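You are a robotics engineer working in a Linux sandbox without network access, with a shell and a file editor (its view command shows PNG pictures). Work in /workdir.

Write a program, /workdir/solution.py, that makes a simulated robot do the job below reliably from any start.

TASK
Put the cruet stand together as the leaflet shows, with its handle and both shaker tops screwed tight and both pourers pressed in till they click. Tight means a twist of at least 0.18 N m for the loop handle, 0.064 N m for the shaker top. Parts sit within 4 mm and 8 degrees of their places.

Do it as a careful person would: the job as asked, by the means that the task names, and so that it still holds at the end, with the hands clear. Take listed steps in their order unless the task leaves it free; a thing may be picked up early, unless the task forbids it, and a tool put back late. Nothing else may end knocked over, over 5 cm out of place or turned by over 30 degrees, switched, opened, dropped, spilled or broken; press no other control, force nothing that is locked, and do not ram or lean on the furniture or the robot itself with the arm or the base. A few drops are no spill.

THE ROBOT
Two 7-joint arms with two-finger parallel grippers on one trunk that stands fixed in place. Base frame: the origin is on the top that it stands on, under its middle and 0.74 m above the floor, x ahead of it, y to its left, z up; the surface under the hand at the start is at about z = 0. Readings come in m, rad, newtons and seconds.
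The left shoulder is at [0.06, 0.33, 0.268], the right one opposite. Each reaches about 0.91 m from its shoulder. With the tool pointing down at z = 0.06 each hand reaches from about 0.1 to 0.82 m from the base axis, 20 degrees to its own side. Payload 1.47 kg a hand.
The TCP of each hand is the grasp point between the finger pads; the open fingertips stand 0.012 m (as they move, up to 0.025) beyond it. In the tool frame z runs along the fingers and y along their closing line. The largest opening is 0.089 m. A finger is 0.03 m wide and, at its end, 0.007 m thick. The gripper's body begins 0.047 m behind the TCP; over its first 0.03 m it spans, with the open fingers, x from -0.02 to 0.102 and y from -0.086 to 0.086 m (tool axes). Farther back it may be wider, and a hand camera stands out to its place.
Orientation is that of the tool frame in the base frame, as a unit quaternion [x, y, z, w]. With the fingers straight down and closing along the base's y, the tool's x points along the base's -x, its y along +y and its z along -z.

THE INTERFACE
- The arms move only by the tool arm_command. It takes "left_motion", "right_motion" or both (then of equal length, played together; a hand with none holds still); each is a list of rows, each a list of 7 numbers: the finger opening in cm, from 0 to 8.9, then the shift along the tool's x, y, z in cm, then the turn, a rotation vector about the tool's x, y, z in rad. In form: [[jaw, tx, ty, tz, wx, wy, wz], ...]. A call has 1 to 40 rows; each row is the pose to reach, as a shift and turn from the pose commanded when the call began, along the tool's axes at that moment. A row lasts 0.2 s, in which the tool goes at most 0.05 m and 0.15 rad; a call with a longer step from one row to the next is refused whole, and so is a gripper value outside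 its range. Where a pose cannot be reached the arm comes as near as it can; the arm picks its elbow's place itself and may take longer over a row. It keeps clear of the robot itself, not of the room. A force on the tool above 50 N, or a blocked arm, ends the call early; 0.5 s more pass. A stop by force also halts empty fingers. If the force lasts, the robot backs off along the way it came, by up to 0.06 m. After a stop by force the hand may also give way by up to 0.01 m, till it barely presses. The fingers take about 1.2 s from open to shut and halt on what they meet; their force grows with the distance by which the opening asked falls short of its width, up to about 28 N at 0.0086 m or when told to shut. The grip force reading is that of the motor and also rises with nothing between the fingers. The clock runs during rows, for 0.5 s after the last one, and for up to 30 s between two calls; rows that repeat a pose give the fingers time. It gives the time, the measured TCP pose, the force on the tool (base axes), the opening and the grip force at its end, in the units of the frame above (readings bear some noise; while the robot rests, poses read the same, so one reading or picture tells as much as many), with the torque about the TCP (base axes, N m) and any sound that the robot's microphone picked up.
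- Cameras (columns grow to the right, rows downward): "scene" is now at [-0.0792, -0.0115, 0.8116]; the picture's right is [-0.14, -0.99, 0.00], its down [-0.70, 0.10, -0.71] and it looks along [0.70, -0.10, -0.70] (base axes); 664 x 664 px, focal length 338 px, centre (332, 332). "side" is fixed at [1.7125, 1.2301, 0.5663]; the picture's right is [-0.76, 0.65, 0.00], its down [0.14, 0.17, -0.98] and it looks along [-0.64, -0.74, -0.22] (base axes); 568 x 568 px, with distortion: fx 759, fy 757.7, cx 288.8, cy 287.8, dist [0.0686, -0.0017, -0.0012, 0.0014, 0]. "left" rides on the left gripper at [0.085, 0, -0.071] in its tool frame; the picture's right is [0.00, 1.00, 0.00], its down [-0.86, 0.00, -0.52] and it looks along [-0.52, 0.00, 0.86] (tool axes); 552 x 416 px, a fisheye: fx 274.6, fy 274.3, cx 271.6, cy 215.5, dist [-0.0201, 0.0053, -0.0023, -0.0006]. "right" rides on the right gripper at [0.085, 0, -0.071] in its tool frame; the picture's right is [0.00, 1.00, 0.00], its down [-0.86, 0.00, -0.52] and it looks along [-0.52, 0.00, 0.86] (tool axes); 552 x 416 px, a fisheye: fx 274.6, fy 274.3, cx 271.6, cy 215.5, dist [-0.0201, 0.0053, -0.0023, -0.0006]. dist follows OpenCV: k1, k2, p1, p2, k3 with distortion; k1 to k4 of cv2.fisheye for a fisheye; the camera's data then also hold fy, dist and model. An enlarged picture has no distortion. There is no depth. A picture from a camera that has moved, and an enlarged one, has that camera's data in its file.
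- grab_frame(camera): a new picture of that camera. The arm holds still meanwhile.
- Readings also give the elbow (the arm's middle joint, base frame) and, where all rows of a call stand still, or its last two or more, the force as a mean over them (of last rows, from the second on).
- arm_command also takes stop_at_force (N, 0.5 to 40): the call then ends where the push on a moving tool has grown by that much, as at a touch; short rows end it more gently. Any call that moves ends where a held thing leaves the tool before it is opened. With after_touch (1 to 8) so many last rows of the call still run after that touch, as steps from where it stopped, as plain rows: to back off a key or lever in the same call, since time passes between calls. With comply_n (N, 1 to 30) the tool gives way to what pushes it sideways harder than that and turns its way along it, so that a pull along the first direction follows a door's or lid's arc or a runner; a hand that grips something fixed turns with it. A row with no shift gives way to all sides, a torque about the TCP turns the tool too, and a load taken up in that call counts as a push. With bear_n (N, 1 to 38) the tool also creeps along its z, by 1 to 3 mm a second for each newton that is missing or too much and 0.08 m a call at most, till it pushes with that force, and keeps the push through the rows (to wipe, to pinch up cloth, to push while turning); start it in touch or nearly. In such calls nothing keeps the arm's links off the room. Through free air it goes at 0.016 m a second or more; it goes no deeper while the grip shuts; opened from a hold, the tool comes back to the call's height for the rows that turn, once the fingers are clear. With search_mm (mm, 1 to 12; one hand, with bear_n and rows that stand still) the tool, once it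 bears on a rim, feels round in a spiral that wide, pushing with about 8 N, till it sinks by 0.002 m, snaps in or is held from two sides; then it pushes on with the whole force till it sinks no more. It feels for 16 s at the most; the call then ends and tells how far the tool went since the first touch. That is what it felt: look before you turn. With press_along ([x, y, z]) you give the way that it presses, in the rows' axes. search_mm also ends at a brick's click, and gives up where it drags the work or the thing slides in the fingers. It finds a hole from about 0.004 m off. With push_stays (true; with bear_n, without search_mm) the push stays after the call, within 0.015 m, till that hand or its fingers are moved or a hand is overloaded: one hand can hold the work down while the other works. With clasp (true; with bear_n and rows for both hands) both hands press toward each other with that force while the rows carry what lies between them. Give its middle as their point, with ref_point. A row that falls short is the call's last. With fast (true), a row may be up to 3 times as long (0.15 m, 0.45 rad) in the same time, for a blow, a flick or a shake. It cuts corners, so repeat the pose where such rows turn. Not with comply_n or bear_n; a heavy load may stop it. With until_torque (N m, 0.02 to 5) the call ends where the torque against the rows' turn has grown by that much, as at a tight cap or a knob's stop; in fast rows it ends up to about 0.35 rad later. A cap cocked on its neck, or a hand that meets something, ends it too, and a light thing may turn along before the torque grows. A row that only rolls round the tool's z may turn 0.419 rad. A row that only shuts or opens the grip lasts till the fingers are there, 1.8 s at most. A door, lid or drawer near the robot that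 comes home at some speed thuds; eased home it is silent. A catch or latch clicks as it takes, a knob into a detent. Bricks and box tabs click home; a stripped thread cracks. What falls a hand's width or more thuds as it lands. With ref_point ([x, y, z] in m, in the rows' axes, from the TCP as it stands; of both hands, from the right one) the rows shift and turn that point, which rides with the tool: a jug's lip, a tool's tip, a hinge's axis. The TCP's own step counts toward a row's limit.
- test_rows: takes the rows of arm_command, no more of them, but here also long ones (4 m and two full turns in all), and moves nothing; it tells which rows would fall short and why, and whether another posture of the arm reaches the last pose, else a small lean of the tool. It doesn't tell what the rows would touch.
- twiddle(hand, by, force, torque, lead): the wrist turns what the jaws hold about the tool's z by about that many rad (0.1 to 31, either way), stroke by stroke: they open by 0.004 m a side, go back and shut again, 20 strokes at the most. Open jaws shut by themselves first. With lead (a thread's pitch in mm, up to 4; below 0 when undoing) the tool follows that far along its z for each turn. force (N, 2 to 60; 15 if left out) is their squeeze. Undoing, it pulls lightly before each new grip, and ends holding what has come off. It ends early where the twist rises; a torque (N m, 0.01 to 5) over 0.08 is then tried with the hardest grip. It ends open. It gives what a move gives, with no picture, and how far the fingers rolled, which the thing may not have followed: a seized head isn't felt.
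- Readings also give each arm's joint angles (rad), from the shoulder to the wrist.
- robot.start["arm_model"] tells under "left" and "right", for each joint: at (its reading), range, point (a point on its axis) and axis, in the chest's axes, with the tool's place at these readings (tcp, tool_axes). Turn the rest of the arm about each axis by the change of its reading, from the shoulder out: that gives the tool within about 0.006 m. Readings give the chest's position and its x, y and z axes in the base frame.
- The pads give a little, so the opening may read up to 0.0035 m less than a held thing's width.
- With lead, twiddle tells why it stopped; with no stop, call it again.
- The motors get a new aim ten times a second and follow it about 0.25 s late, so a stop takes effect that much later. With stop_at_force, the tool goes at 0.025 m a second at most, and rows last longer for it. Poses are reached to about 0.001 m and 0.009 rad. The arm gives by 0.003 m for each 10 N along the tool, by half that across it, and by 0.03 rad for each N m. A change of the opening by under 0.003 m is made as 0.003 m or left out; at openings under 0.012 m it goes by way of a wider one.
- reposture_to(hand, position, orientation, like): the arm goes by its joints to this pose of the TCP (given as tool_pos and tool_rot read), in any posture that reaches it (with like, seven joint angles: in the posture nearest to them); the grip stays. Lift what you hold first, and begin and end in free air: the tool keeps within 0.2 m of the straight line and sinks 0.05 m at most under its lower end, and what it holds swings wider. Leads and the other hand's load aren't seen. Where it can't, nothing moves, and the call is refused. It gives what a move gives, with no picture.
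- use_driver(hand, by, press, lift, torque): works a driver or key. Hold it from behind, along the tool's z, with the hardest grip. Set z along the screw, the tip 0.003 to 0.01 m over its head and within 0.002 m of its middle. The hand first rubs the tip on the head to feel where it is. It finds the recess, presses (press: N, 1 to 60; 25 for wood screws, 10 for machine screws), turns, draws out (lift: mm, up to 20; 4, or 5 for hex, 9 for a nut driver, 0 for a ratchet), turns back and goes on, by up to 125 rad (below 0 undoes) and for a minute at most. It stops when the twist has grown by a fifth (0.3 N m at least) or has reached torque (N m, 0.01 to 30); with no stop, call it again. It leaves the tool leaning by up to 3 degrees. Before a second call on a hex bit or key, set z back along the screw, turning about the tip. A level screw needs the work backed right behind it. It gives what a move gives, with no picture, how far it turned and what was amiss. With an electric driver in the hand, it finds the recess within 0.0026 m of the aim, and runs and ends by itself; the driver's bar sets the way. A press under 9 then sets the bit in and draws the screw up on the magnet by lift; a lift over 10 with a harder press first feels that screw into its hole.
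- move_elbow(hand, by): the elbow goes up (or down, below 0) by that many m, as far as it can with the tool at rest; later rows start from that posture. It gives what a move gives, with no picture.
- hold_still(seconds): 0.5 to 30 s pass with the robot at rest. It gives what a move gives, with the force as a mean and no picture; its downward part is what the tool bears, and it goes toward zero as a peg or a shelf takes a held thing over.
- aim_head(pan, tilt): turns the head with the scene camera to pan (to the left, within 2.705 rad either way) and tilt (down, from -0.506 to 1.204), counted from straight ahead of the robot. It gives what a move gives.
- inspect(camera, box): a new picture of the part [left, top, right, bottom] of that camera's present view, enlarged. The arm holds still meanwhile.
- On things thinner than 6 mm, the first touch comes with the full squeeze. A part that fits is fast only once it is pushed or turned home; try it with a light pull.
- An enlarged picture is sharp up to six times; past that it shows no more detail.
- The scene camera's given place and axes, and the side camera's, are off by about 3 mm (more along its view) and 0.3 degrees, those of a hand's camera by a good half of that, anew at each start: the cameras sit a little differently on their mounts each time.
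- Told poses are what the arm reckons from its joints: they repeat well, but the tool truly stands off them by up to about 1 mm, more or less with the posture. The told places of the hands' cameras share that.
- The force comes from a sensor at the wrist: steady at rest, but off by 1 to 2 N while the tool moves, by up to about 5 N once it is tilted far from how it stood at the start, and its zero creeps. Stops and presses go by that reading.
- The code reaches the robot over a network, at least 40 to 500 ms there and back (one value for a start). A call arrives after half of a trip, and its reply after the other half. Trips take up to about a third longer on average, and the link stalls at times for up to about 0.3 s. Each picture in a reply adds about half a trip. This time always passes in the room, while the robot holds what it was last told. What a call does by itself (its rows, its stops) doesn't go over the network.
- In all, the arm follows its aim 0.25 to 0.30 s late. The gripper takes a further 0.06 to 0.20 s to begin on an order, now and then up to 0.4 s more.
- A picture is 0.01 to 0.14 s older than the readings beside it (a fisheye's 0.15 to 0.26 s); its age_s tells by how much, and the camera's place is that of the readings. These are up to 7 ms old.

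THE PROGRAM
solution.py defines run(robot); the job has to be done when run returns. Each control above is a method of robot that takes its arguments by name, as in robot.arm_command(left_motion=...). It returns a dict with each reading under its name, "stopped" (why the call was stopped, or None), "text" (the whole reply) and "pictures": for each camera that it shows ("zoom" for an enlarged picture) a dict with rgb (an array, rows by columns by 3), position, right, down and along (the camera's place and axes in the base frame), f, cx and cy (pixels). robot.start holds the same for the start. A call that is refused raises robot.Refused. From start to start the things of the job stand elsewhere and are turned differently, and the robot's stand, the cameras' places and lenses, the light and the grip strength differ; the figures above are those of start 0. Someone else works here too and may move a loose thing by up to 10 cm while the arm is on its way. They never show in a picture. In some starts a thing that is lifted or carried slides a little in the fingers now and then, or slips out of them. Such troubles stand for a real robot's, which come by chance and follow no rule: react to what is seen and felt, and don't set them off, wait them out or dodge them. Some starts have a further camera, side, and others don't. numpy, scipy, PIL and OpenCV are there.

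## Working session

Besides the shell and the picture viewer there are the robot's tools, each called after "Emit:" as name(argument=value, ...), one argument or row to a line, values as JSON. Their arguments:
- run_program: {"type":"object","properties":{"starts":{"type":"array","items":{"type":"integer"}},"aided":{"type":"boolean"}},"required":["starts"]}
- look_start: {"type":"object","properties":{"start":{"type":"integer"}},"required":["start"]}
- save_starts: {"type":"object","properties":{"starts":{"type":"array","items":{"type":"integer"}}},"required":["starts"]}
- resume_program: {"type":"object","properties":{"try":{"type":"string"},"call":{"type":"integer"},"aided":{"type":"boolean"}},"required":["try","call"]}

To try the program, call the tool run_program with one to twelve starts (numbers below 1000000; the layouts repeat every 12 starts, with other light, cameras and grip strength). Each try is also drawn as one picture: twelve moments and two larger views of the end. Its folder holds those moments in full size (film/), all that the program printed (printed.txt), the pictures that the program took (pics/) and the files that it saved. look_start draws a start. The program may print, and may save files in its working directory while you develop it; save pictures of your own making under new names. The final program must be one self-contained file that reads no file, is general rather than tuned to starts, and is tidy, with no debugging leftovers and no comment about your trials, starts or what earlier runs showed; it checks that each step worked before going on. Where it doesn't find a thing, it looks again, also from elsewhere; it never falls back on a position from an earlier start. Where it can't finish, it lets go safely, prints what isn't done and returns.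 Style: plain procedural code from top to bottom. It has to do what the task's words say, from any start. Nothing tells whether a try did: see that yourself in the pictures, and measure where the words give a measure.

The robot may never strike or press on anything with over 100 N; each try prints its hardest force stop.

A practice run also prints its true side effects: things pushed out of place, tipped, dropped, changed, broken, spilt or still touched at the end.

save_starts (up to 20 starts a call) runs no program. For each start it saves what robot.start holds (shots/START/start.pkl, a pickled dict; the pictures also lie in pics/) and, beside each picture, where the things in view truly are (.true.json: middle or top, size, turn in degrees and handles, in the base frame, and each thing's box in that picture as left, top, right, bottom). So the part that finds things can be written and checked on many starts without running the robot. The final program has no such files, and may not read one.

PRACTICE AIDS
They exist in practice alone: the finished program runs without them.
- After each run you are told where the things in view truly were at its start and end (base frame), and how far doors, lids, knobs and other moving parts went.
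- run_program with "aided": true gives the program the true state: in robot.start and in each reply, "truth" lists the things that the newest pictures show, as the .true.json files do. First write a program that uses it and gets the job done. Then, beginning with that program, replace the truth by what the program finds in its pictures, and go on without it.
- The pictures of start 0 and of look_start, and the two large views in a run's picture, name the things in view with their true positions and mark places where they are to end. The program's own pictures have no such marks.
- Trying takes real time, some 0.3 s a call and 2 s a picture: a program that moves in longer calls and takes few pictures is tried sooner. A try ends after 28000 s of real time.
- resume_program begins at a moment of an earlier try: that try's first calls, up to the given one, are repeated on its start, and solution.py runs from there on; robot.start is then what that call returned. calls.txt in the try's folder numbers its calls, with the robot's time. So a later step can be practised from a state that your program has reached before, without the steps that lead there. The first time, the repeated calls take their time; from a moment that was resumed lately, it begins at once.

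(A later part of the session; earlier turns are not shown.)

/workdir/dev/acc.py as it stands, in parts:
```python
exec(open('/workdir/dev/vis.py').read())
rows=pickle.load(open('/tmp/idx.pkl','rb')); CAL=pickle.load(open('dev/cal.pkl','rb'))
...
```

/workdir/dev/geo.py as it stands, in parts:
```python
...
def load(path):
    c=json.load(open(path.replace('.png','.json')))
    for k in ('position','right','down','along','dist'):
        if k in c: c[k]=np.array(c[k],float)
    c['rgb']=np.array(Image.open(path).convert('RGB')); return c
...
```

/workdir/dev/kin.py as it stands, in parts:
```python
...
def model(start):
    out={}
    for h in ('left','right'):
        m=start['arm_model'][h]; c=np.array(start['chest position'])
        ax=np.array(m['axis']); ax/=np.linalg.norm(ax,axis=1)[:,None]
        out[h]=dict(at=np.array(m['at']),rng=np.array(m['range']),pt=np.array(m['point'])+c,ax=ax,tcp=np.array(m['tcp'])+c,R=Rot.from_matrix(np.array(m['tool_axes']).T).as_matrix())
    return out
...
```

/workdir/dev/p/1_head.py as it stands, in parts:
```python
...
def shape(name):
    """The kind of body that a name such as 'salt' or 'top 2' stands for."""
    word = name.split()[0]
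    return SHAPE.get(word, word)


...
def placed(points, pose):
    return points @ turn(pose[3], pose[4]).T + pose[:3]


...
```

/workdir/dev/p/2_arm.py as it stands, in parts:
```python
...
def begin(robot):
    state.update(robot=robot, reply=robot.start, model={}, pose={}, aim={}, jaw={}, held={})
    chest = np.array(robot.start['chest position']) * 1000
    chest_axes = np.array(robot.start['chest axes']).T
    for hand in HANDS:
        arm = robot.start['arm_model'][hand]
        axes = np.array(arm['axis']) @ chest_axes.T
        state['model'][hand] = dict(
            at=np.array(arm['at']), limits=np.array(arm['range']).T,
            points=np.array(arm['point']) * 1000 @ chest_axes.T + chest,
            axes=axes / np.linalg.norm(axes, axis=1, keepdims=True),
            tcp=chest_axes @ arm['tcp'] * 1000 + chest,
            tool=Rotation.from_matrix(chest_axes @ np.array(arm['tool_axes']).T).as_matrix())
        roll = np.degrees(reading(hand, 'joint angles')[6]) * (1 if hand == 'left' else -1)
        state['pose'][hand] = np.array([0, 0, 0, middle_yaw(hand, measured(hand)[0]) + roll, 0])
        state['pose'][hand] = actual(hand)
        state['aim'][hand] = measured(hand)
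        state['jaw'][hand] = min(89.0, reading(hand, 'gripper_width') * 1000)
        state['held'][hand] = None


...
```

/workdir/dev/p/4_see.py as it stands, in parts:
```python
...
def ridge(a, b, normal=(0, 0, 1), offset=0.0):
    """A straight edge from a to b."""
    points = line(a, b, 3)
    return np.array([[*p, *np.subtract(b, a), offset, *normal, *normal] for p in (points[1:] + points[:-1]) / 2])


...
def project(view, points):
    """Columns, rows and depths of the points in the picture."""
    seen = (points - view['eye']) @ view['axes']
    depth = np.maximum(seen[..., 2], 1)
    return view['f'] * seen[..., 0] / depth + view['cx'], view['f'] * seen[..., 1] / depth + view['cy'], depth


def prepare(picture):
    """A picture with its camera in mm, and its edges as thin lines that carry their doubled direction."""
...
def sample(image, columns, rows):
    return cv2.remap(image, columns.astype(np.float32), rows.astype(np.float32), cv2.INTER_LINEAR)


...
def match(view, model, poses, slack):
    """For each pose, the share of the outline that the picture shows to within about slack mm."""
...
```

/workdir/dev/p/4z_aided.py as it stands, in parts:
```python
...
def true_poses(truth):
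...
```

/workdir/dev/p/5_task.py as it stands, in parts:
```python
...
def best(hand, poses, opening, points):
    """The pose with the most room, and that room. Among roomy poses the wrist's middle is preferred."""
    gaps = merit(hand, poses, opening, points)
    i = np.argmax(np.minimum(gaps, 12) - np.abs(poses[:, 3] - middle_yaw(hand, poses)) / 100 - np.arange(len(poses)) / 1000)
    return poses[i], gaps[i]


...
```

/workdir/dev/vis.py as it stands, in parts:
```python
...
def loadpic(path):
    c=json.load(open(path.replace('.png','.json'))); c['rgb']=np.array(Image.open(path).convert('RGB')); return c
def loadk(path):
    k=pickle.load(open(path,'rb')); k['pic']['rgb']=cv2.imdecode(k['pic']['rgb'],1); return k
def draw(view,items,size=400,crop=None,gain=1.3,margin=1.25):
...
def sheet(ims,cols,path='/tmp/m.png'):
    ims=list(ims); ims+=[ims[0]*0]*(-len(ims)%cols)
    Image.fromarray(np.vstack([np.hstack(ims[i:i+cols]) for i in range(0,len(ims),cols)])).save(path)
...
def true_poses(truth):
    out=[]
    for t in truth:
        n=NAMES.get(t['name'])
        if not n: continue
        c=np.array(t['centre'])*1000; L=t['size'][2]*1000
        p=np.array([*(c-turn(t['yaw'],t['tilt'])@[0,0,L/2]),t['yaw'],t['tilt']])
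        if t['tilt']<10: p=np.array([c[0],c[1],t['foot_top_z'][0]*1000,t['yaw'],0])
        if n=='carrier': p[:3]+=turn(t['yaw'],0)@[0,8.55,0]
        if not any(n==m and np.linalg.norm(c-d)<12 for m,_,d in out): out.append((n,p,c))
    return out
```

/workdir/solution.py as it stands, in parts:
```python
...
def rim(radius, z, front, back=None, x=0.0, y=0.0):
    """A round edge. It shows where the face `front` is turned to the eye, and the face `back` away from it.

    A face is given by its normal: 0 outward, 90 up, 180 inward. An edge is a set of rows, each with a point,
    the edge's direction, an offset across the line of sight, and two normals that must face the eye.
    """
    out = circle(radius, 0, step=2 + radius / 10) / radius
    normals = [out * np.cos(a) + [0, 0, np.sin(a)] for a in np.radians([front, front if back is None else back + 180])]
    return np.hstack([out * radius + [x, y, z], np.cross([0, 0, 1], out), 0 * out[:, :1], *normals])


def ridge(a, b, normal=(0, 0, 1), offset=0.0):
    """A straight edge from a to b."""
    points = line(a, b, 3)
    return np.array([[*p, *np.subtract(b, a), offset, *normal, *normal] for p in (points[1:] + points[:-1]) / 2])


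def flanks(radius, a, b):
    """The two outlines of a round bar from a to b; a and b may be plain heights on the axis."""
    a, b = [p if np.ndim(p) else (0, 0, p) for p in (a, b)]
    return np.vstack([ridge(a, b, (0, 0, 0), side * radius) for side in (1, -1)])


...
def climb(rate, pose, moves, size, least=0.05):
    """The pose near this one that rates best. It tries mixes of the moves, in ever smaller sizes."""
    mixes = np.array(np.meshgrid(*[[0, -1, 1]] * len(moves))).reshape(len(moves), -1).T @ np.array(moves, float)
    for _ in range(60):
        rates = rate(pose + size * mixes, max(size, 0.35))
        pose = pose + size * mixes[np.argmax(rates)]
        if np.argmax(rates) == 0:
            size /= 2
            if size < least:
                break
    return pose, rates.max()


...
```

View /tmp/m.png

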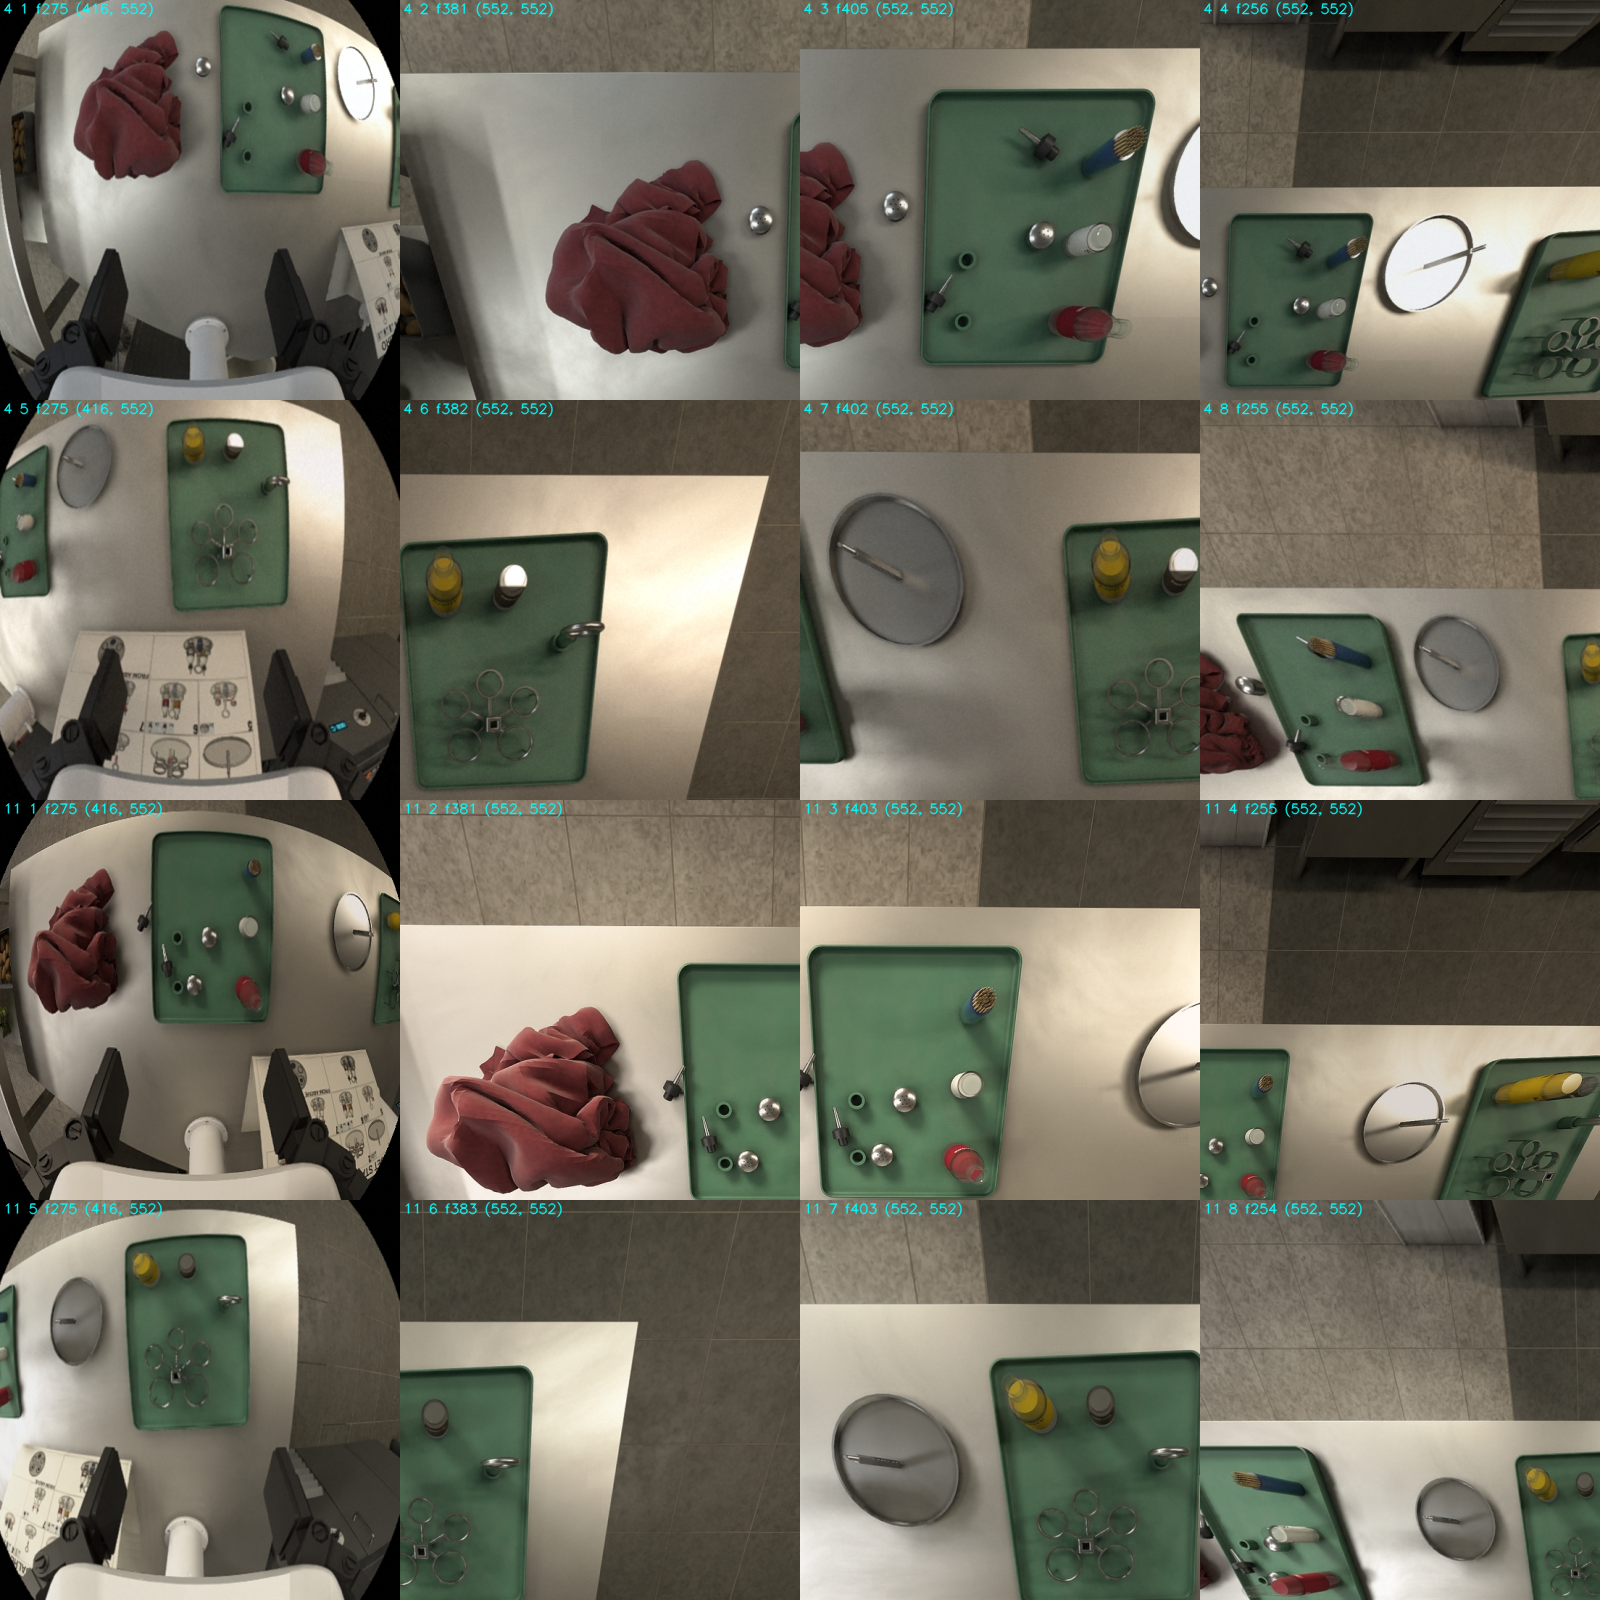

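```bash
cd /workdir; cat > /tmp/a.py <<'E'
exec(open('/workdir/dev/acc.py').read())
D=[]
for s in range(12):
    f=glob.glob(f'shots/{s}/pics/*scene.png')[0]; v=prepare(loadpic(f))
    t=json.load(open(f.replace('.png','.true.json'))); L=[x for x in t.values() if isinstance(x,list)][0] if isinstance(t,dict) else t
    x=[x for x in L if 'leaf' in x['name']][0]; c=list(x.values())[1]
    D.append((v,np.array([c[0]*1000,c[1]*1000,0,list(x.values())[3]-90,0])))
    print(s,v['eye'].round(),v['f'],end='; ')
pickle.dump([d[1] for d in D],open('dev/leaf.pkl','wb'))
for z in (265,0):
    xs=np.arange(-120,121,2.); S=[np.mean([match(v,ridge((x,-200,z),(x,200,z)),p[None],2)[0] for v,p in D]) for x in xs]
    print('\nz',z,[(x,round(float(s),2)) for i,(x,s) in enumerate(zip(xs.tolist(),S)) if s>0.25 and s==max(S[max(0,i-2):i+3])])
m=np.vstack([ridge((-70,-210,265),(-70,210,265)),ridge((96,-210,0),(96,210,0)),ridge((-96,-210,0),(-96,210,0))])[::3]
sheet([draw(v,[(m,p)],500,gain=1.1,margin=1.3) for v,p in (D[0],D[4],D[11])],3)
E
python3 /tmp/a.py
```

```text
0 [-79. -12. 812.] 338.0; 1 [-88.  12. 798.] 308.4; 2 [-84. -12. 804.] 261.2; 3 [-88. -10. 799.] 253.9; 4 [-83.  -9. 804.] 255.3; 5 [-77. -17. 817.] 342.5; 6 [-83.   1. 804.] 333.0; 7 [-93.  12. 793.] 259.1; 8 [-77.  -8. 814.] 328.3; 9 [-88.  -8. 798.] 323.7; 10 [-83. -13. 805.] 264.9; 11 [-84.   2. 803.] 326.7; 
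z 265 [(-54.0, 0.51), (-36.0, 0.36)]

z 0 [(-94.0, 0.32), (70.0, 0.41), (86.0, 0.35), (98.0, 0.46)]
```

View /tmp/m.png

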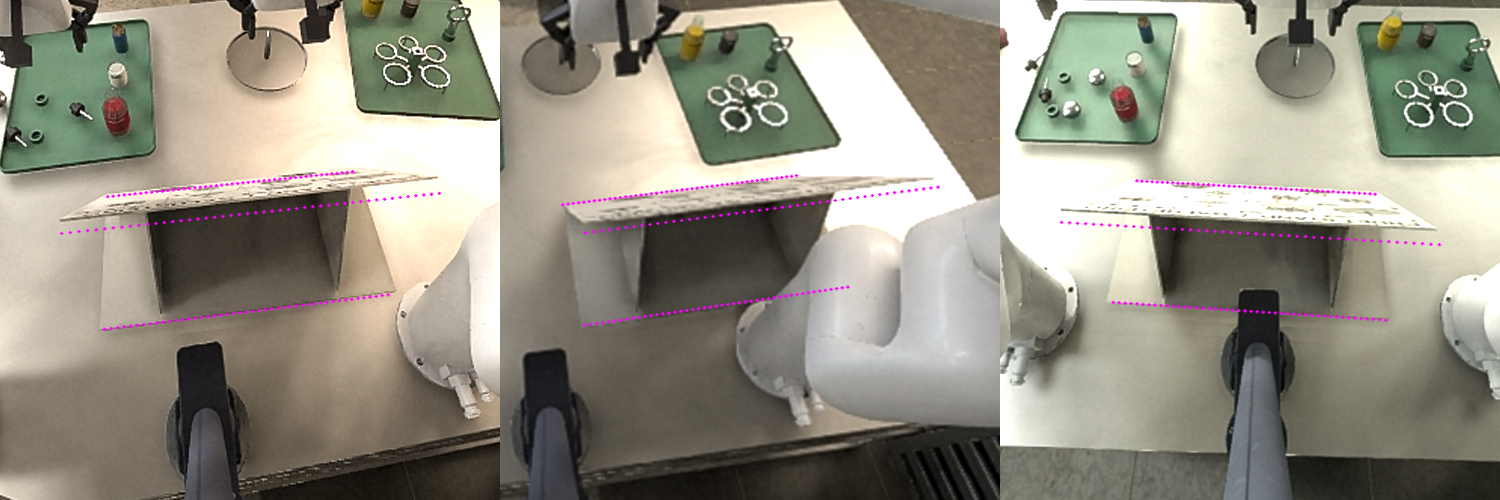

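```bash
cd /workdir; cat > /tmp/a.py <<'E'
exec(open('/workdir/dev/acc.py').read())
from collections import defaultdict
C=defaultdict(list)
Z={'oil':(25,40,55,70),'vinegar':(25,40,55,70),'salt':(14,24,34,44),'pepper':(14,24,34,44),'holder':(2,10,18,26),'top':(14,16,17,18),'pourer':(6,14,18,22),'handle':(25,35,45,92)}
for r in rows:
    if r[4]: continue
    k=loadk(r[1])
    if k['pic']['rgb'].shape[0]!=552 or k['time']>330 and r[3]!='survey': continue
    v=prepare(k['pic']); v['eye']=v['eye']+k['tool'][1]@CAL[r[0],r[2]]
    rgb=cv2.GaussianBlur(v['rgb'],(0,0),1.5)
    for n,p,c in true_poses(k['truth']):
        if n not in Z or (r[3]!='survey' and n!=r[3][0].split()[0]): continue
        P=placed(np.array([[0,0,z] for z in Z[n]],float),p) if n!='pourer' else np.array([c]*4)
        u,w,d=project(v,P)
        if u.min()<5 or w.min()<5 or u.max()>547 or w.max()>547 or np.linalg.norm(P[0]-v['eye'])>560: continue
        col=np.log(sample(rgb,u[None],w[None])[0]+5); f=np.stack([col[:,0]-col[:,1],col[:,1]-col[:,2],col.mean(1)],1)
        C[n].append(f)
    if r[3]=='survey':
        for t in k['truth']:
            if 'tray' in t['name'] or 'shirt' in t['name']:
                P=np.array(t['centre'])*1000+np.random.uniform(-50,50,(9,3))*[1,1,0]; u,w,d=project(v,P)
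                if u.min()<5 or w.min()<5 or u.max()>547 or w.max()>547: continue
                col=np.log(sample(rgb,u[None],w[None])[0]+5); f=np.stack([col[:,0]-col[:,1],col[:,1]-col[:,2],col.mean(1)],1)
                C[t['name'][-5:]].append(f)
for n,F in C.items():
    M=np.array([np.median(f,0) for f in F]); print(n,len(M),*[np.percentile(M[:,i],[0,5,50,95,100]) for i in range(3)])
E
python3 /tmp/a.py
```

```text
top 57 [0.01 0.02 0.07 0.11 0.13] [0.04 0.06 0.1  0.18 0.2 ] [4.32 4.37 4.55 5.14 5.41]
shirt 10 [0.6  0.6  0.68 0.71 0.72] [-0.03 -0.03  0.02  0.1   0.13] [3.98 3.99 4.09 4.32 4.33]
vinegar 26 [0.6  0.61 0.7  0.8  0.81] [-0.05 -0.03  0.03  0.09  0.1 ] [3.81 3.88 4.19 4.48 4.51]
salt 27 [-0.02 -0.02  0.01  0.05  0.06] [0.07 0.08 0.11 0.16 0.18] [4.77 4.83 5.02 5.21 5.25]
holder 44 [-0.44 -0.43 -0.25  0.25  0.27] [-0.3  -0.28 -0.09  0.47  0.49] [3.11 3.43 3.95 4.42 5.06]
pourer 48 [-0.07 -0.01  0.03  0.08  0.09] [0.04 0.04 0.1  0.16 0.17] [3.95 4.01 4.4  4.73 4.97]
 tray 54 [-0.3  -0.29 -0.23 -0.15 -0.03] [0.13 0.18 0.25 0.32 0.34] [4.1  4.2  4.44 4.72 4.74]
oil 24 [0.14 0.17 0.19 0.27 0.28] [0.61 0.63 1.15 1.29 1.31] [4.08 4.15 4.41 4.79 4.83]
pepper 31 [0.   0.01 0.07 0.18 0.2 ] [0.   0.02 0.16 0.26 0.3 ] [3.86 3.87 4.36 5.44 5.56]
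handle 27 [-0.16 -0.15 -0.02  0.1   0.11] [0.12 0.12 0.18 0.24 0.26] [3.8  3.89 4.15 4.53 4.6 ]
```

```bash
cd /workdir; mkdir -p dev/old && cp dev/p/*.py dev/old/; cat > dev/p/1_head.py <<'E'
"""Puts the cruet stand together in the leaflet's order.

Lengths are in mm and angles in degrees, in the robot's base frame. A hand's pose
is [x, y, z, yaw, pitch]: with pitch > 0 the wrist leans toward the azimuth yaw,
and the hand's camera is on the far side of the fingers. A thing's pose is
[x, y, z, yaw, tilt] of the middle of its foot; its axis leans by tilt toward yaw.
"""
import cv2
import numpy as np
from scipy.spatial import cKDTree
from scipy.spatial.transform import Rotation

HANDS = ('left', 'right')
PARTS = ('dish', 'carrier', 'oil', 'vinegar', 'holder', 'salt', 'pepper', 'handle',
         'top 1', 'top 2', 'pourer 1', 'pourer 2')
SHAPE = {'oil': 'cruet', 'vinegar': 'cruet', 'salt': 'shaker', 'pepper': 'shaker'}
TRAY_FLOOR, DISH_FLOOR = 4.0, 6.0
TRAY_HALF = np.array([162.5, 132.5])

# Outlines of the round things, as (radius, height) from the foot up.
PROFILE = {
    'dish': [(82, 0), (82, 12)],
    'cruet': [(21, 0), (21, 68), (10.5, 96), (10.5, 110)],
    'shaker': [(16, 0), (16, 50), (12, 50), (12, 61)],
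    'holder': [(14, 0), (14, 52), (11, 52), (11, 68)],
    'top': [(16, 0), (16, 13.5), (10, 17), (3, 18)],
    'pourer': [(6.8, 0), (7, 12), (12, 12), (12, 24), (4, 27), (2.3, 54)],
    'handle': [(8, 0), (8, 48)],
    'socket': [(11.5, 0), (11.5, 12)],
    'mount': [(12.5, 0), (12.5, 17)],
}
# The carrier's rings, as (x, y, outer radius) from its sleeve.
RINGS = {'holder': (0, -51.2, 18), 'salt': (-47.2, -26.2, 20), 'pepper': (47.2, -26.2, 20),
         'oil': (-36.3, 29.9, 25), 'vinegar': (36.3, 29.9, 25)}

state = {}   # the robot, its last reply and what each hand was last told
things = {}  # name -> pose, as last seen
fixed = {}   # name -> points on whatever else is in the way


def shape(name):
    """The kind of body that a name such as 'salt' or 'top 2' stands for."""
    word = name.split()[0]
    return SHAPE.get(word, word)


def turn(yaw, tilt):
    """Rotation matrices: tilt about y, then yaw about z."""
    yaw, tilt = np.broadcast_arrays(np.radians(yaw), np.radians(tilt))
    c, s, up, out = np.cos(yaw), np.sin(yaw), np.cos(tilt), np.sin(tilt)
    return np.stack([c * up, -s, c * out, s * up, c, s * out, -out, 0 * c, up], -1).reshape(c.shape + (3, 3))


def tool_axes(pose):
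    pose = np.asarray(pose, float)
    return turn(pose[..., 3], pose[..., 4] + 180)


def heading(yaw):
    a = np.radians(yaw)
    return np.stack([np.cos(a), np.sin(a), 0 * a], -1)


def wrap(angle, period=360):
    return (angle + period / 2) % period - period / 2


def raised(pose, by):
    return np.asarray(pose, float) + [0, 0, by, 0, 0]


def line(a, b, step):
    """Points from a to b, both included, no farther apart than step."""
    a, b = np.asarray(a, float), np.asarray(b, float)
    return np.linspace(a, b, int(np.ceil(np.linalg.norm(b - a) / step)) + 1)


def grid(*ranges):
    """Every mix of these values, as rows."""
    return np.stack(np.meshgrid(*ranges, indexing='ij'), -1).reshape(-1, len(ranges)).astype(float)


def circle(radius, z, x=0.0, y=0.0, step=4.0):
    count = max(6, int(2 * np.pi * radius / step))
    return heading(np.arange(count) * 360 / count) * radius + [x, y, z]


def frame(half, z):
    """The corners of a rectangle, with the first one once more at the end."""
    return np.array([[x * half[0], y * half[1], z] for x, y in ((-1, -1), (1, -1), (1, 1), (-1, 1), (-1, -1))], float)


def skin(name):
    """Points on a thing's surface, in its own frame."""
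    kind = shape(name)
    outline = PROFILE.get(kind, [])
    parts = [circle(r, z) for a, b in zip(outline, outline[1:]) for r, z in line(a, b, 6)]
    if kind == 'dish':
        parts += [circle(5, z) for z in range(10, 89, 6)]
    if kind == 'carrier':
        parts += [circle(12, z) for z in range(2, 69, 6)]
        parts += [circle(r, z, x, y) for x, y, r in RINGS.values() for z in (0, 33)]
    if kind == 'handle':
        parts += [circle(r, x)[:, ::-1] + [0, 0, 71.5] for r, x in ((24.5, 0), (21, -4), (21, 4))]
    if kind == 'tray':
        rims = frame(TRAY_HALF, 18), frame(TRAY_HALF - 5, 18)
        parts += [line(a, b, 4) for corners in rims for a, b in zip(corners, corners[1:])]
    if kind == 'leaflet':
        parts += [line((97, y, 0), (-53, y, 265), 12) for y in range(-210, 211, 12)]
    return np.vstack(parts)


def placed(points, pose):
    return points @ turn(pose[3], pose[4]).T + pose[:3]


def obstacles(*but):
    clouds = [placed(skin(n), p) for n, p in things.items() if n not in but]
    return np.vstack(clouds + list(fixed.values()))


def floor(places):
    """The height of what lies flat at these places: the table, a tray or the dish."""
    places = np.asarray(places, float)[..., :2]
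    height = np.zeros(places.shape[:-1])
    for name, pose in things.items():
        local = (places - pose[:2]) @ turn(pose[3], 0)[:2, :2]
        if shape(name) == 'tray':
            height = np.where((np.abs(local) < TRAY_HALF).all(-1), TRAY_FLOOR, height)
        if name == 'dish':
            height = np.where(np.linalg.norm(local, axis=-1) < 80, DISH_FLOOR, height)
    return height
E
cat > dev/p/4_see.py <<'E'


# ---------------------------------------------------------------- outlines and how well a picture shows them

def rim(radius, z, front, back=None, x=0.0, y=0.0):
    """A round edge. It shows where the face `front` is turned to the eye, and the face `back` away from it.

    A face is given by its normal: 0 outward, 90 up, 180 inward. An edge is a set of rows, each with a point,
    the edge's direction, an offset across the line of sight, and two normals that must face the eye.
    """
    out = circle(radius, 0, step=2 + radius / 10) / radius
    normals = [out * np.cos(a) + [0, 0, np.sin(a)] for a in np.radians([front, front if back is None else back + 180])]
    return np.hstack([out * radius + [x, y, z], np.cross([0, 0, 1], out), 0 * out[:, :1], *normals])


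def ridge(a, b, normal=(0, 0, 1), offset=0.0, step=3):
    """A straight edge from a to b."""
    points, along = line(a, b, step), np.subtract(b, a) / np.linalg.norm(np.subtract(b, a))
    return np.array([[*p, *along, offset, *normal, *normal] for p in (points[1:] + points[:-1]) / 2])


def ridges(corners, step=3):
    return np.vstack([ridge(a, b, step=step) for a, b in zip(corners, corners[1:])])


def flanks(radius, a, b):
    """The two outlines of a round bar from a to b; a and b may be plain heights on the axis."""
    a, b = [p if np.ndim(p) else (0, 0, p) for p in (a, b)]
    return np.vstack([ridge(a, b, (0, 0, 0), side * radius) for side in (1, -1)])


LOOP = heading(np.arange(-150, 151, 10))[:, ::-1] * 20.5 + [0, 0, 71.5]
EDGES = {
    'dish': [rim(82.6, 12, 90), rim(79.6, 12, 90), rim(77.7, 6, 180)],
    'post': [ridges(frame((4, 4), 73), 1)] + [
        ridge(p + [0, 0, 30], p + [0, 0, 72], p / 8) for p in frame((4, 4), 0)[1:]],
    'carrier': [ridges(frame((8.9, 8.9), 66.4), 2), ridges(frame((4.5, 4.5), 66.4), 2)] + [
        rim(r - inward, z, face, None, x, y) for x, y, r in RINGS.values()
        for inward, z, face in ((0, 33, 90), (2.4, 33, 90), (0, 24.8, 0), (2.3, 24.8, 180))],
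    'handle': [flanks(4, a, b) for a, b in zip(LOOP, LOOP[1:])] + [flanks(7.9, 0, 46), rim(7.9, 0, 0), rim(7.9, 0, -90)],
    'mount': [flanks(12.5, 1, 15), rim(12.5, 0, 0), rim(12.6, 16.8, 90), rim(9.3, 16.8, 90)],
    'cruet': [flanks(21, 2, 66), rim(20.5, 0, 0), rim(21, 22.3, 0), rim(21.2, 60.5, 0), rim(20.8, 68.7, 180, 90),
              rim(14.9, 76.3, 90), rim(10.5, 96, 90), rim(10.5, 110, 90), flanks(10.4, 97, 109), flanks(7, 97, 109)],
    'shaker': [flanks(16.1, 2, 48), rim(15.2, 0, 0), rim(16.1, 12.6, 0), rim(16.1, 49.8, 0), rim(16.1, 49.6, 90, 0),
               rim(14.1, 47.4, 90), rim(12, 50.2, 90), rim(12.1, 60.2, 90), flanks(12, 51, 60)],
    'holder': [flanks(13.9, 0, 52), rim(13.8, 0, 0), rim(14, 52, 0), rim(14, 52, 90, 0), rim(13.8, 0, -90, 0)],
    'top': [flanks(16, 0, 13), rim(16, 0, 0), rim(16, 13.5, 0), rim(16, 13.5, 70, 0), rim(16, 0, -90, 0), rim(13, 0, -90)],
    'pourer': [flanks(6.7, 0, 11), flanks(11.9, 12, 23), flanks(3.2, 28, 37), flanks(2.7, 37, 45), flanks(2.1, 45, 54),
               rim(6.3, 0, 0), rim(6.3, 0, -90, 0), rim(11.8, 12, 0), rim(11.8, 12, -90, 0), rim(11.8, 23.4, 0),
               rim(11.8, 23.4, 75, 0)],
    'socket': [rim(11.5, 12, 90), rim(7.5, 12, 90), rim(11.5, 0, 0)],
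    'tray': [ridges(frame(TRAY_HALF, 18), 12)],
    'leaflet': [ridges([(97, -210, 0), (97, 210, 0), (-53, 210, 265), (-53, -210, 265), (97, -210, 0)], 12),
                ridges([(60, -210, 0), (-96, -210, 0), (-96, 210, 0), (60, 210, 0)], 12)],
}
# Where the coloured things show their colour, and that colour as logarithms of red/green, green/blue and brightness.
PAINT = {
    'cruet': [rim(21, 30, 0), rim(21, 42, 0), rim(9, 74, 90)], 'shaker': [rim(16, 20, 0), rim(16, 27, 0)],
    'holder': [rim(14, 6, 0), rim(14, 16, 0), rim(14, 26, 0)], 'top': [rim(8, 17, 90), rim(8, 0, -90), rim(16, 7, 0)],
    'pourer': [rim(12, 18, 0), rim(7, 6, 0), rim(9, 25, 90)],
}
COLOUR = {'oil': (0.2, 1.2, 4.4), 'vinegar': (0.8, 0, 4.1), 'salt': (0, 0.1, 5.1), 'pepper': (0.25, 0.25, 3.9),
          'holder': (-0.45, -0.35, 4), 'top': (0.03, 0.12, 4.6), 'pourer': (0.03, 0.08, 3.9)}


def edges(name):
    return np.vstack(EDGES[shape(name)])


def project(view, points):
    """Columns and rows of the points in the picture."""
    seen = (points - view['eye']) @ view['axes']
    depth = np.maximum(seen[..., 2], 1)
    return view['f'] * seen[..., 0] / depth + view['cx'], view['f'] * seen[..., 1] / depth + view['cy']


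def prepare(picture):
    """A picture with its camera in mm, its colours, and its edges as thin lines that carry their doubled direction."""
    rgb = picture['rgb'].astype(np.float32)
    tone = cv2.GaussianBlur(np.sqrt(rgb + 8), (0, 0), 1.0)
    gx, gy = cv2.Sobel(tone, -1, 1, 0), cv2.Sobel(tone, -1, 0, 1)
    strength = gx ** 2 + gy ** 2
    channel = strength.argmax(2)[..., None]
    dx, dy = [(1000 * np.take_along_axis(g, channel, 2)[..., 0]).astype(np.int16) for g in (gx, gy)]
    thin = cv2.Canny(dx, dy, 0, 0, L2gradient=True) > 0
    strength = strength.sum(2)
    weight = thin / (strength + 25 * np.percentile(strength, 30) + 0.5)
    lines = np.dstack([(gx ** 2 - gy ** 2).sum(2), 2 * (gx * gy).sum(2)]) * weight[..., None]
    colour = 2 * np.log(tone) @ np.array([[1, 0, 1 / 3], [-1, 1, 1 / 3], [0, -1, 1 / 3]], np.float32)
    return dict(rgb=rgb, colour=colour, lines={0: lines.astype(np.float32)}, eye=1000 * np.array(picture['position']),
                axes=np.array([picture[k] for k in ('right', 'down', 'along')]).T,
                f=picture['f'], cx=picture['cx'], cy=picture['cy'])


def sample(image, columns, rows):
    return cv2.remap(image, columns.astype(np.float32), rows.astype(np.float32), cv2.INTER_LINEAR)


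def outline(view, model, poses):
    """For each pose and edge point: its column and row, its doubled direction, and how much it shows."""
    spin = turn(poses[:, 3], poses[:, 4])
    to_camera = (view['axes'].T @ spin).astype(np.float32)
    point, along, front, back = [
        np.moveaxis((to_camera.reshape(-1, 3) @ model[:, i:i + 3].T.astype(np.float32)).reshape(len(poses), 3, -1), 1, 0)
        for i in (0, 3, 7, 10)]
    ray = point + ((poses[:, :3] - view['eye']) @ view['axes']).T[..., None].astype(np.float32)
    shows = ((ray * front).sum(0) <= 0) & ((ray * back).sum(0) <= 0)
    radius = model[:, 6].astype(np.float32)
    if radius.any():
        near = ray - along * (ray * along).sum(0)
        apart = np.maximum((near ** 2).sum(0), 1)
        shows &= apart > radius ** 2
        ray += (np.cross(along, near, axis=0) * np.sqrt(np.abs(apart - radius ** 2)) - near * radius) * (radius / apart)
    x, y = ray[:2] / np.maximum(ray[2], 1)
    dx, dy = along[0] - x * along[2], along[1] - y * along[2]
    length = np.sqrt(dx ** 2 + dy ** 2) + 1e-6
    columns, rows = view['f'] * x + view['cx'], view['f'] * y + view['cy']
    shows &= (np.minimum(columns, rows) > 0) & (columns < view['rgb'].shape[1] - 1) & (rows < view['rgb'].shape[0] - 1)
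    return columns, rows, np.stack([dy ** 2 - dx ** 2, -2 * dx * dy], -1) / length[..., None] ** 2, shows * length


def match(views, model, poses, slack):
    """For each pose, the share of the outline that the pictures show to within about slack mm."""
    found, total = np.zeros((2, len(poses)))
    for view in views:
        columns, rows = project(view, poses[:, :3])
        inside = np.flatnonzero(np.abs(np.array([columns, rows]) / len(view['rgb']) - 0.5).max(0) < view.get('reach', 9))
        if not len(inside):
            continue
        pixels = slack * view['f'] / np.linalg.norm(poses[inside, :3].mean(0) + [0, 0, model[:, 2].mean()] - view['eye'])
        blur = 1.4 ** max(0, round(np.log(pixels) / np.log(1.4)))
        if blur not in view['lines']:
            view['lines'][blur] = cv2.GaussianBlur(view['lines'][0], (0, 0), blur) * 2.5 * blur
        for part in np.array_split(inside, 1 + len(inside) * len(model) // 50000):
            columns, rows, direction, weight = outline(view, model, poses[part])
            fit = np.minimum(np.einsum('nmi,nmi->nm', sample(view['lines'][blur], columns, rows), direction), 1)
            found[part] += (fit * weight).sum(1)
            total[part] += weight.sum(1)
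    return found / np.maximum(total, 0.35 * len(model))


def colours(views, name, poses):
    """The mean colour that the pictures show where the thing would show its own."""
    found, total = np.zeros((len(poses), 3)), np.full((len(poses), 1), 1e-3)
    paint = np.vstack(PAINT[shape(name)])
    spin = turn(poses[:, 3], poses[:, 4]).transpose(0, 2, 1)
    for view in views:
        ray = view['eye'] - poses[:, None, :3] - paint[:, :3] @ spin
        columns, rows, _, shows = outline(view, paint, poses)
        weight = (shows > 0) * ((ray * (paint[:, 7:10] @ spin)).sum(-1) / np.linalg.norm(ray, axis=-1)) ** 4
        found += (sample(view['colour'], columns, rows) * weight[..., None]).sum(1)
        total += weight.sum(1, keepdims=True)
    return found / total


def climb(rate, pose, moves, size, least=0.05):
    """The pose near this one that rates best. It tries mixes of the moves, in ever smaller sizes."""
    mixes = grid(*[[0, -1, 1]] * len(moves)) @ np.array(moves, float)
    for _ in range(60):
        rates = rate(pose + size * mixes, max(size, 0.35))
        pose = pose + size * mixes[np.argmax(rates)]
        if np.argmax(rates) == 0:
            size /= 2
            if size < least:
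                break
    return pose, rates.max()
E
python3 - <<'E'
s=open('/workdir/dev/vis.py').read()
s=s.replace("        if n=='carrier': p[:3]","        if n=='handle' and t['tilt']<10: p[3]+=90\n        if n=='carrier': p[:3]")
open('/workdir/dev/vis.py','w').write(s)
E
cat > /tmp/a.py <<'E'
exec(open('/workdir/dev/vis.py').read())
from collections import defaultdict
S=defaultdict(list); C=defaultdict(list)
for s in range(12):
    K=[loadk(f'runs/026_start{s}/k{n:03d}.pkl') for n in (2,3,4,6,7,8)]; V=[prepare(k['pic']) for k in K]
    T=true_poses(sum([k['truth'] for k in K],[])); k9=loadk(f'runs/026_start{s}/k009.pkl')
    for n,p,c in T:
        if n=='pourer': p=min([q for m,q in k9['things'].items() if 'pourer' in m],key=lambda q:np.linalg.norm(q[:3]-c))
        m=edges(n)
        q,sc=climb(lambda P,sl:match(V,m,P,max(sl,1.2)),p,np.eye(5)[[0,1,3] if n in('carrier','handle','pourer') else [0,1]],1,0.4)
        S[n].append(sc)
        if n in COLOUR: C[n].append(colours(V,n,q[None])[0])
for n in S: print(n,np.sort(S[n]))
for n in C: M=np.array(C[n]); print(n,*[np.percentile(M[:,i],[0,10,50,90,100]) for i in range(3)])
P=grid(np.arange(380,760,4),np.arange(-650,650,4),[4],[0],[0]); t=time.time(); match(V[:1],edges('shaker')[::10],P,3); print(len(P)*len(edges('shaker')[::10]),time.time()-t,{k:len(edges(k)) for k in EDGES})
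E
python3 /tmp/a.py
```

```text
dish [0.42 0.45 0.47 0.54 0.55 0.56 0.58 0.59 0.6  0.6  0.61 0.61]
carrier [0.38 0.4  0.44 0.46 0.48 0.48 0.53 0.53 0.56 0.62 0.63 0.67]
oil [0.36 0.41 0.44 0.47 0.52 0.52 0.54 0.57 0.58 0.59 0.65 0.65]
vinegar [0.34 0.35 0.36 0.37 0.38 0.38 0.39 0.39 0.4  0.41 0.42 0.43]
salt [0.42 0.43 0.44 0.44 0.44 0.45 0.46 0.47 0.47 0.49 0.5  0.5 ]
pepper [0.4  0.41 0.44 0.48 0.51 0.57 0.57 0.59 0.59 0.61 0.63 0.65]
holder [0.39 0.43 0.44 0.44 0.44 0.45 0.48 0.48 0.48 0.49 0.5  0.51]
handle [0.32 0.33 0.35 0.37 0.39 0.4  0.41 0.42 0.42 0.44 0.49 0.49]
pourer [0.26 0.28 0.29 0.29 0.32 0.33 0.35 0.37 0.37 0.37 0.38 0.39 0.39 0.39 0.39 0.4  0.41 0.44 0.45 0.45 0.45 0.46 0.53 0.57]
top [0.33 0.34 0.34 0.36 0.37 0.37 0.38 0.39 0.39 0.39 0.39 0.4  0.41 0.41 0.42 0.42 0.43 0.43 0.44 0.45 0.47 0.55 0.55 0.57]
oil [0.15 0.16 0.18 0.21 0.23] [0.45 0.66 1.02 1.19 1.24] [4.26 4.35 4.51 4.78 4.96]
vinegar [0.66 0.7  0.73 0.76 0.8 ] [-0.03 -0.03  0.01  0.06  0.08] [4.04 4.05 4.16 4.27 4.31]
salt [0.01 0.03 0.05 0.07 0.1 ] [0.1  0.1  0.15 0.19 0.2 ] [4.6  4.68 4.87 4.94 4.98]
pepper [0.09 0.11 0.13 0.17 0.19] [0.22 0.23 0.28 0.57 0.9 ] [3.11 3.3  3.57 4.54 4.92]
holder [-0.43 -0.42 -0.38 -0.33 -0.32] [-0.13 -0.1  -0.07 -0.01  0.05] [3.53 3.67 3.71 3.87 3.9 ]
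pourer [-0.02 -0.    0.03  0.11  0.19] [0.03 0.05 0.09 0.14 0.14] [3.76 3.81 3.99 4.13 4.18]
top [-0.01  0.01  0.04  0.07  0.11] [0.06 0.07 0.1  0.14 0.16] [4.57 4.61 4.72 4.83 4.91]
679250 0.07068395614624023 {'dish': 149, 'post': 88, 'carrier': 676, 'handle': 186, 'mount': 77, 'cruet': 255, 'shaker': 220, 'holder': 136, 'top': 142, 'pourer': 156, 'socket': 61, 'tray': 102, 'leaflet': 183}
```

```bash
cd /workdir; python3 - <<'E'
s=open('dev/p/4_see.py').read()
a=s.index('def match('); b=s.index('def colours(')
s=s[:a]+'''def match(views, model, poses, slack):
    """For each pose, the share of the outline that the pictures show to within about slack mm."""
    found, total, shown = np.zeros((3, len(poses)))
    middles = poses[:, :3] + turn(poses[:, 3], poses[:, 4]) @ model[:, :3].mean(0)
    for view in views:
        columns, rows = project(view, middles)
        inside = np.flatnonzero(np.maximum(np.abs(columns / view['rgb'].shape[1] - 0.5), np.abs(rows / len(view['rgb']) - 0.5)) < 0.6)
        if not len(inside):
            continue
        distance = np.linalg.norm(middles - view['eye'], axis=1)
        blur = 1.4 ** max(0, round(np.log(slack * view['f'] / distance[inside].mean()) / np.log(1.4)))
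        if blur not in view['lines']:
            view['lines'][blur] = cv2.GaussianBlur(view['lines'][0], (0, 0), blur) * 2.5 * blur
        for part in np.array_split(inside, 1 + len(inside) * len(model) // 50000):
            columns, rows, direction, weight = outline(view, model, poses[part])
            fit = np.minimum(np.einsum('nmi,nmi->nm', sample(view['lines'][blur], columns, rows), direction), 1)
            found[part] += (fit * weight).sum(1) / distance[part] ** 4
            total[part] += weight.sum(1) / distance[part] ** 4
            shown[part] += weight.sum(1)
    return found / (total + 1e-20) * np.minimum(1, shown / (0.35 * len(model)))


'''+s[b:]
s=s.replace("""np.linalg.norm(ray, axis=-1)) ** 4
""","""(ray ** 2).sum(-1) * 400) ** 2
""")
s=s.replace("""COLOUR = {'oil': (0.2, 1.2, 4.4), 'vinegar': (0.8, 0, 4.1), 'salt': (0, 0.1, 5.1), 'pepper': (0.25, 0.25, 3.9),
          'holder': (-0.45, -0.35, 4), 'top': (0.03, 0.12, 4.6), 'pourer': (0.03, 0.08, 3.9)}""","""COLOUR = {'oil': (0.18, 1.15, 4.5), 'vinegar': (0.8, 0, 4.1), 'salt': (0.04, 0.13, 5), 'pepper': (0.15, 0.27, 3.6),
          'holder': (-0.42, -0.2, 3.8), 'top': (0.03, 0.12, 4.7), 'pourer': (0.03, 0.08, 3.9)}""")
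open('dev/p/4_see.py','w').write(s)
E
cat > dev/p/5_find.py <<'E'


# ---------------------------------------------------------------- finding things

# How a kind of thing can rest, as (height of its foot, tilt, step of yaw); the usual way comes first.
RESTS = {
    'dish': [(0, 0, 360)], 'carrier': [(0, 0, 10)], 'handle': [(0, 0, 15), (8, 93, 10)],
    'cruet': [(0, 0, 360), (21, 90, 10)], 'shaker': [(0, 0, 360), (16, 90, 12)], 'holder': [(0, 0, 360), (14, 90, 12)],
    'top': [(0, 0, 360), (18, 180, 360), (16, 90, 20)], 'pourer': [(12, 90, 15), (0, 0, 360)],
    'socket': [(0, 0, 360)], 'mount': [(0, 0, 360)],
}
MIDDLE = {'cruet': 40, 'shaker': 28, 'holder': 28, 'handle': 48, 'top': 9, 'pourer': 18}


def middle(name, poses):
    poses = np.asarray(poses)
    return poses[..., :3] + MIDDLE.get(shape(name), 10) * turn(poses[..., 3], poses[..., 4])[..., 2]


def rating(views, name, poses, slack, thin=1):
    """How well the pictures show the thing at each pose, by its outline and its colour."""
    rates = match(views, edges(name)[::thin], poses, slack)
    if name.split()[0] in COLOUR and thin == 1:
        off = np.linalg.norm((colours(views, name, poses) - COLOUR[name.split()[0]]) / [0.15, 0.3, 0.5], axis=1)
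        rates -= 0.1 * np.clip(off - 1.2, 0, 3)
    return rates


def refine(views, name, pose, size, slack=0.35):
    """The best pose near this one, at the same height and tilt, and how well it rates."""
    moves = [[1, 0, 0, 0, 0], [0, 1, 0, 0, 0]]
    if 5 < pose[4] < 175 or shape(name) in ('carrier', 'handle'):
        moves.append([*np.cross(middle(name, pose) - pose[:3], [0, 0, np.radians(1.5)]), 1.5, 0])
    model = edges(name)
    pose, _ = climb(lambda poses, step: match(views, model, poses, max(step, slack)), pose, moves, size, slack / 4)
    return pose, rating(views, name, pose[None], max(slack, 0.6))[0]


def scan(views, name, places, rests, step):
    """The best rated pose in which the thing could rest at one of these places, and its rating."""
    others = [placed(skin(n), p) for n, p in things.items() if n != name and shape(n) in MIDDLE]
    poses = []
    for height, tilt, turns in rests:
        for yaw in np.arange(0, 360, turns):
            pose = np.array([0, 0, height, yaw, tilt], float)
            pose[:2] -= middle(name, pose)[:2]
            poses.append(np.column_stack([places, floor(places), 0 * places]) + pose)
    poses = np.vstack(poses)
    size = len(edges(name))
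    for thin, keep in ((size // 24 | 1, max(3000, len(poses) // 30)), (size // 70 | 1, 1500)):
        poses = poses[np.argsort(-rating(views, name, poses, step * 0.6, thin))[:keep]]
    rates = rating(views, name, poses, step * 0.6)
    if others:
        rates[cKDTree(np.vstack(others)).query(middle(name, poses))[0] < 0] = -1
    found = []
    for _ in range(6):
        best = poses[np.argmax(rates)]
        found.append(refine(views, name, best, step / 2, step / 4))
        rates[(np.linalg.norm(poses[:, :3] - best[:3], axis=1) < 2.5 * step) & (np.abs(wrap(poses[:, 3] - best[3])) < 25)] = -1
    return sorted(found, key=lambda item: -item[1])
E
cat > /tmp/a.py <<'E'
import os; os.environ['PARTS']='1_head 4_see 5_find'
exec(open('/workdir/dev/vis.py').read())
for s in range(12):
    K=[loadk(f'runs/026_start{s}/k{n:03d}.pkl') for n in (2,3,4,6,7,8)]; V=[prepare(k['pic']) for k in K]
    T=true_poses(sum([k['truth'] for k in K],[])); things.clear(); t0=time.time()
    for t in sum([k['truth'] for k in K],[]):
        if 'tray' in t['name']: things['tray '+t['name'][0]]=np.array([t['centre'][0]*1000,t['centre'][1]*1000,0,t['yaw']-90,0])
    out=[]
    for n in ('dish','carrier','oil','vinegar','holder','salt','pepper','handle','top','pourer'):
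        step=6 if n in('carrier','dish') else 4
        R=scan(V,n,grid(np.arange(370,760,step),np.arange(-680,680,step)),RESTS[shape(n)][:1],step)
        d=[min(np.linalg.norm((middle(n,p)-middle(n,q))[:2]) if n!='pourer' else np.linalg.norm(placed(np.array([0,0,27.]),p)-c) for m,q,c in T if m==n) for p,r in R]
        good=[r for (p,r),e in zip(R,d) if e<6]; bad=[r for (p,r),e in zip(R,d) if e>12]
        out.append(f"{n[:4]} {max(good+[0]):.2f}/{max(bad+[0]):.2f}{'!!' if d[0]>6 else ''}")
    print(s,' '.join(out),f'{time.time()-t0:.0f}s')
E
python3 /tmp/a.py
```

```text
0 dish 0.70/0.28 carr 0.85/0.34 oil 0.66/0.18 vine 0.39/0.38 hold 0.47/0.31 salt 0.50/0.44 pepp 0.61/0.33 hand 0.00/0.54!! top 0.56/0.83!! pour 0.00/0.34!! 16s
1 dish 0.65/0.17 carr 0.48/0.20 oil 0.42/0.15 vine 0.42/0.16 hold 0.44/0.52!! salt 0.51/0.49 pepp 0.54/0.37 hand 0.00/0.36!! top 0.51/0.88!! pour 0.57/0.27 17s
2 dish 0.69/0.30 carr 0.77/0.29 oil 0.58/0.10 vine 0.41/0.33 hold 0.00/0.31!! salt 0.47/0.43 pepp 0.60/0.36 hand 0.44/0.48!! top 0.43/0.83!! pour 0.53/0.28 19s
3 dish 0.67/0.25 carr 0.61/0.26 oil 0.54/0.16 vine 0.42/0.34 hold 0.50/0.29 salt 0.54/0.41 pepp 0.58/0.38 hand 0.00/0.61!! top 0.60/0.66!! pour 0.50/0.26 18s
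4 dish 0.51/0.25 carr 0.59/0.29 oil 0.53/0.04 vine 0.46/0.23 hold 0.52/0.42 salt 0.53/0.39 pepp 0.53/0.39 hand 0.00/0.48!! top 0.58/0.68!! pour 0.45/0.24 19s
5 dish 0.65/0.28 carr 0.78/0.30 oil 0.58/0.21 vine 0.41/0.28 hold 0.45/0.33 salt 0.50/0.38 pepp 0.62/0.37 hand 0.00/0.63!! top 0.49/0.84!! pour 0.54/0.33 18s
6 dish 0.56/0.20 carr 0.52/0.33 oil 0.51/0.18 vine 0.40/0.21 hold 0.32/0.50!! salt 0.55/0.52 pepp 0.69/0.41 hand 0.44/0.39 top 0.55/0.72!! pour 0.46/0.24 18s
7 dish 0.67/0.19 carr 0.54/0.24 oil 0.49/0.19 vine 0.44/0.19 hold 0.56/0.62!! salt 0.50/0.54!! pepp 0.61/0.35 hand 0.00/0.44!! top 0.56/0.90!! pour 0.54/0.27 17s
8 dish 0.61/0.27 carr 0.66/0.36 oil 0.48/0.22 vine 0.40/0.20 hold 0.49/0.36 salt 0.49/0.39 pepp 0.60/0.33 hand 0.00/0.49!! top 0.60/0.74!! pour 0.46/0.24 19s
9 dish 0.55/0.27 carr 0.60/0.34 oil 0.54/0.21 vine 0.48/0.24 hold 0.52/0.42 salt 0.51/0.36 pepp 0.46/0.38 hand 0.00/0.47!! top 0.49/0.76!! pour 0.52/0.24 19s
10 dish 0.64/0.26 carr 0.79/0.31 oil 0.60/0.15 vine 0.41/0.30 hold 0.50/0.29 salt 0.52/0.37 pepp 0.63/0.38 hand 0.00/0.66!! top 0.51/0.76!! pour 0.48/0.32 19s
11 dish 0.53/0.23 carr 0.56/0.42 oil 0.56/0.21 vine 0.47/0.26 hold 0.47/0.46 salt 0.59/0.56 pepp 0.64/0.43 hand 0.40/0.44!! top 0.64/0.67!! pour 0.50/0.29 18s
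```

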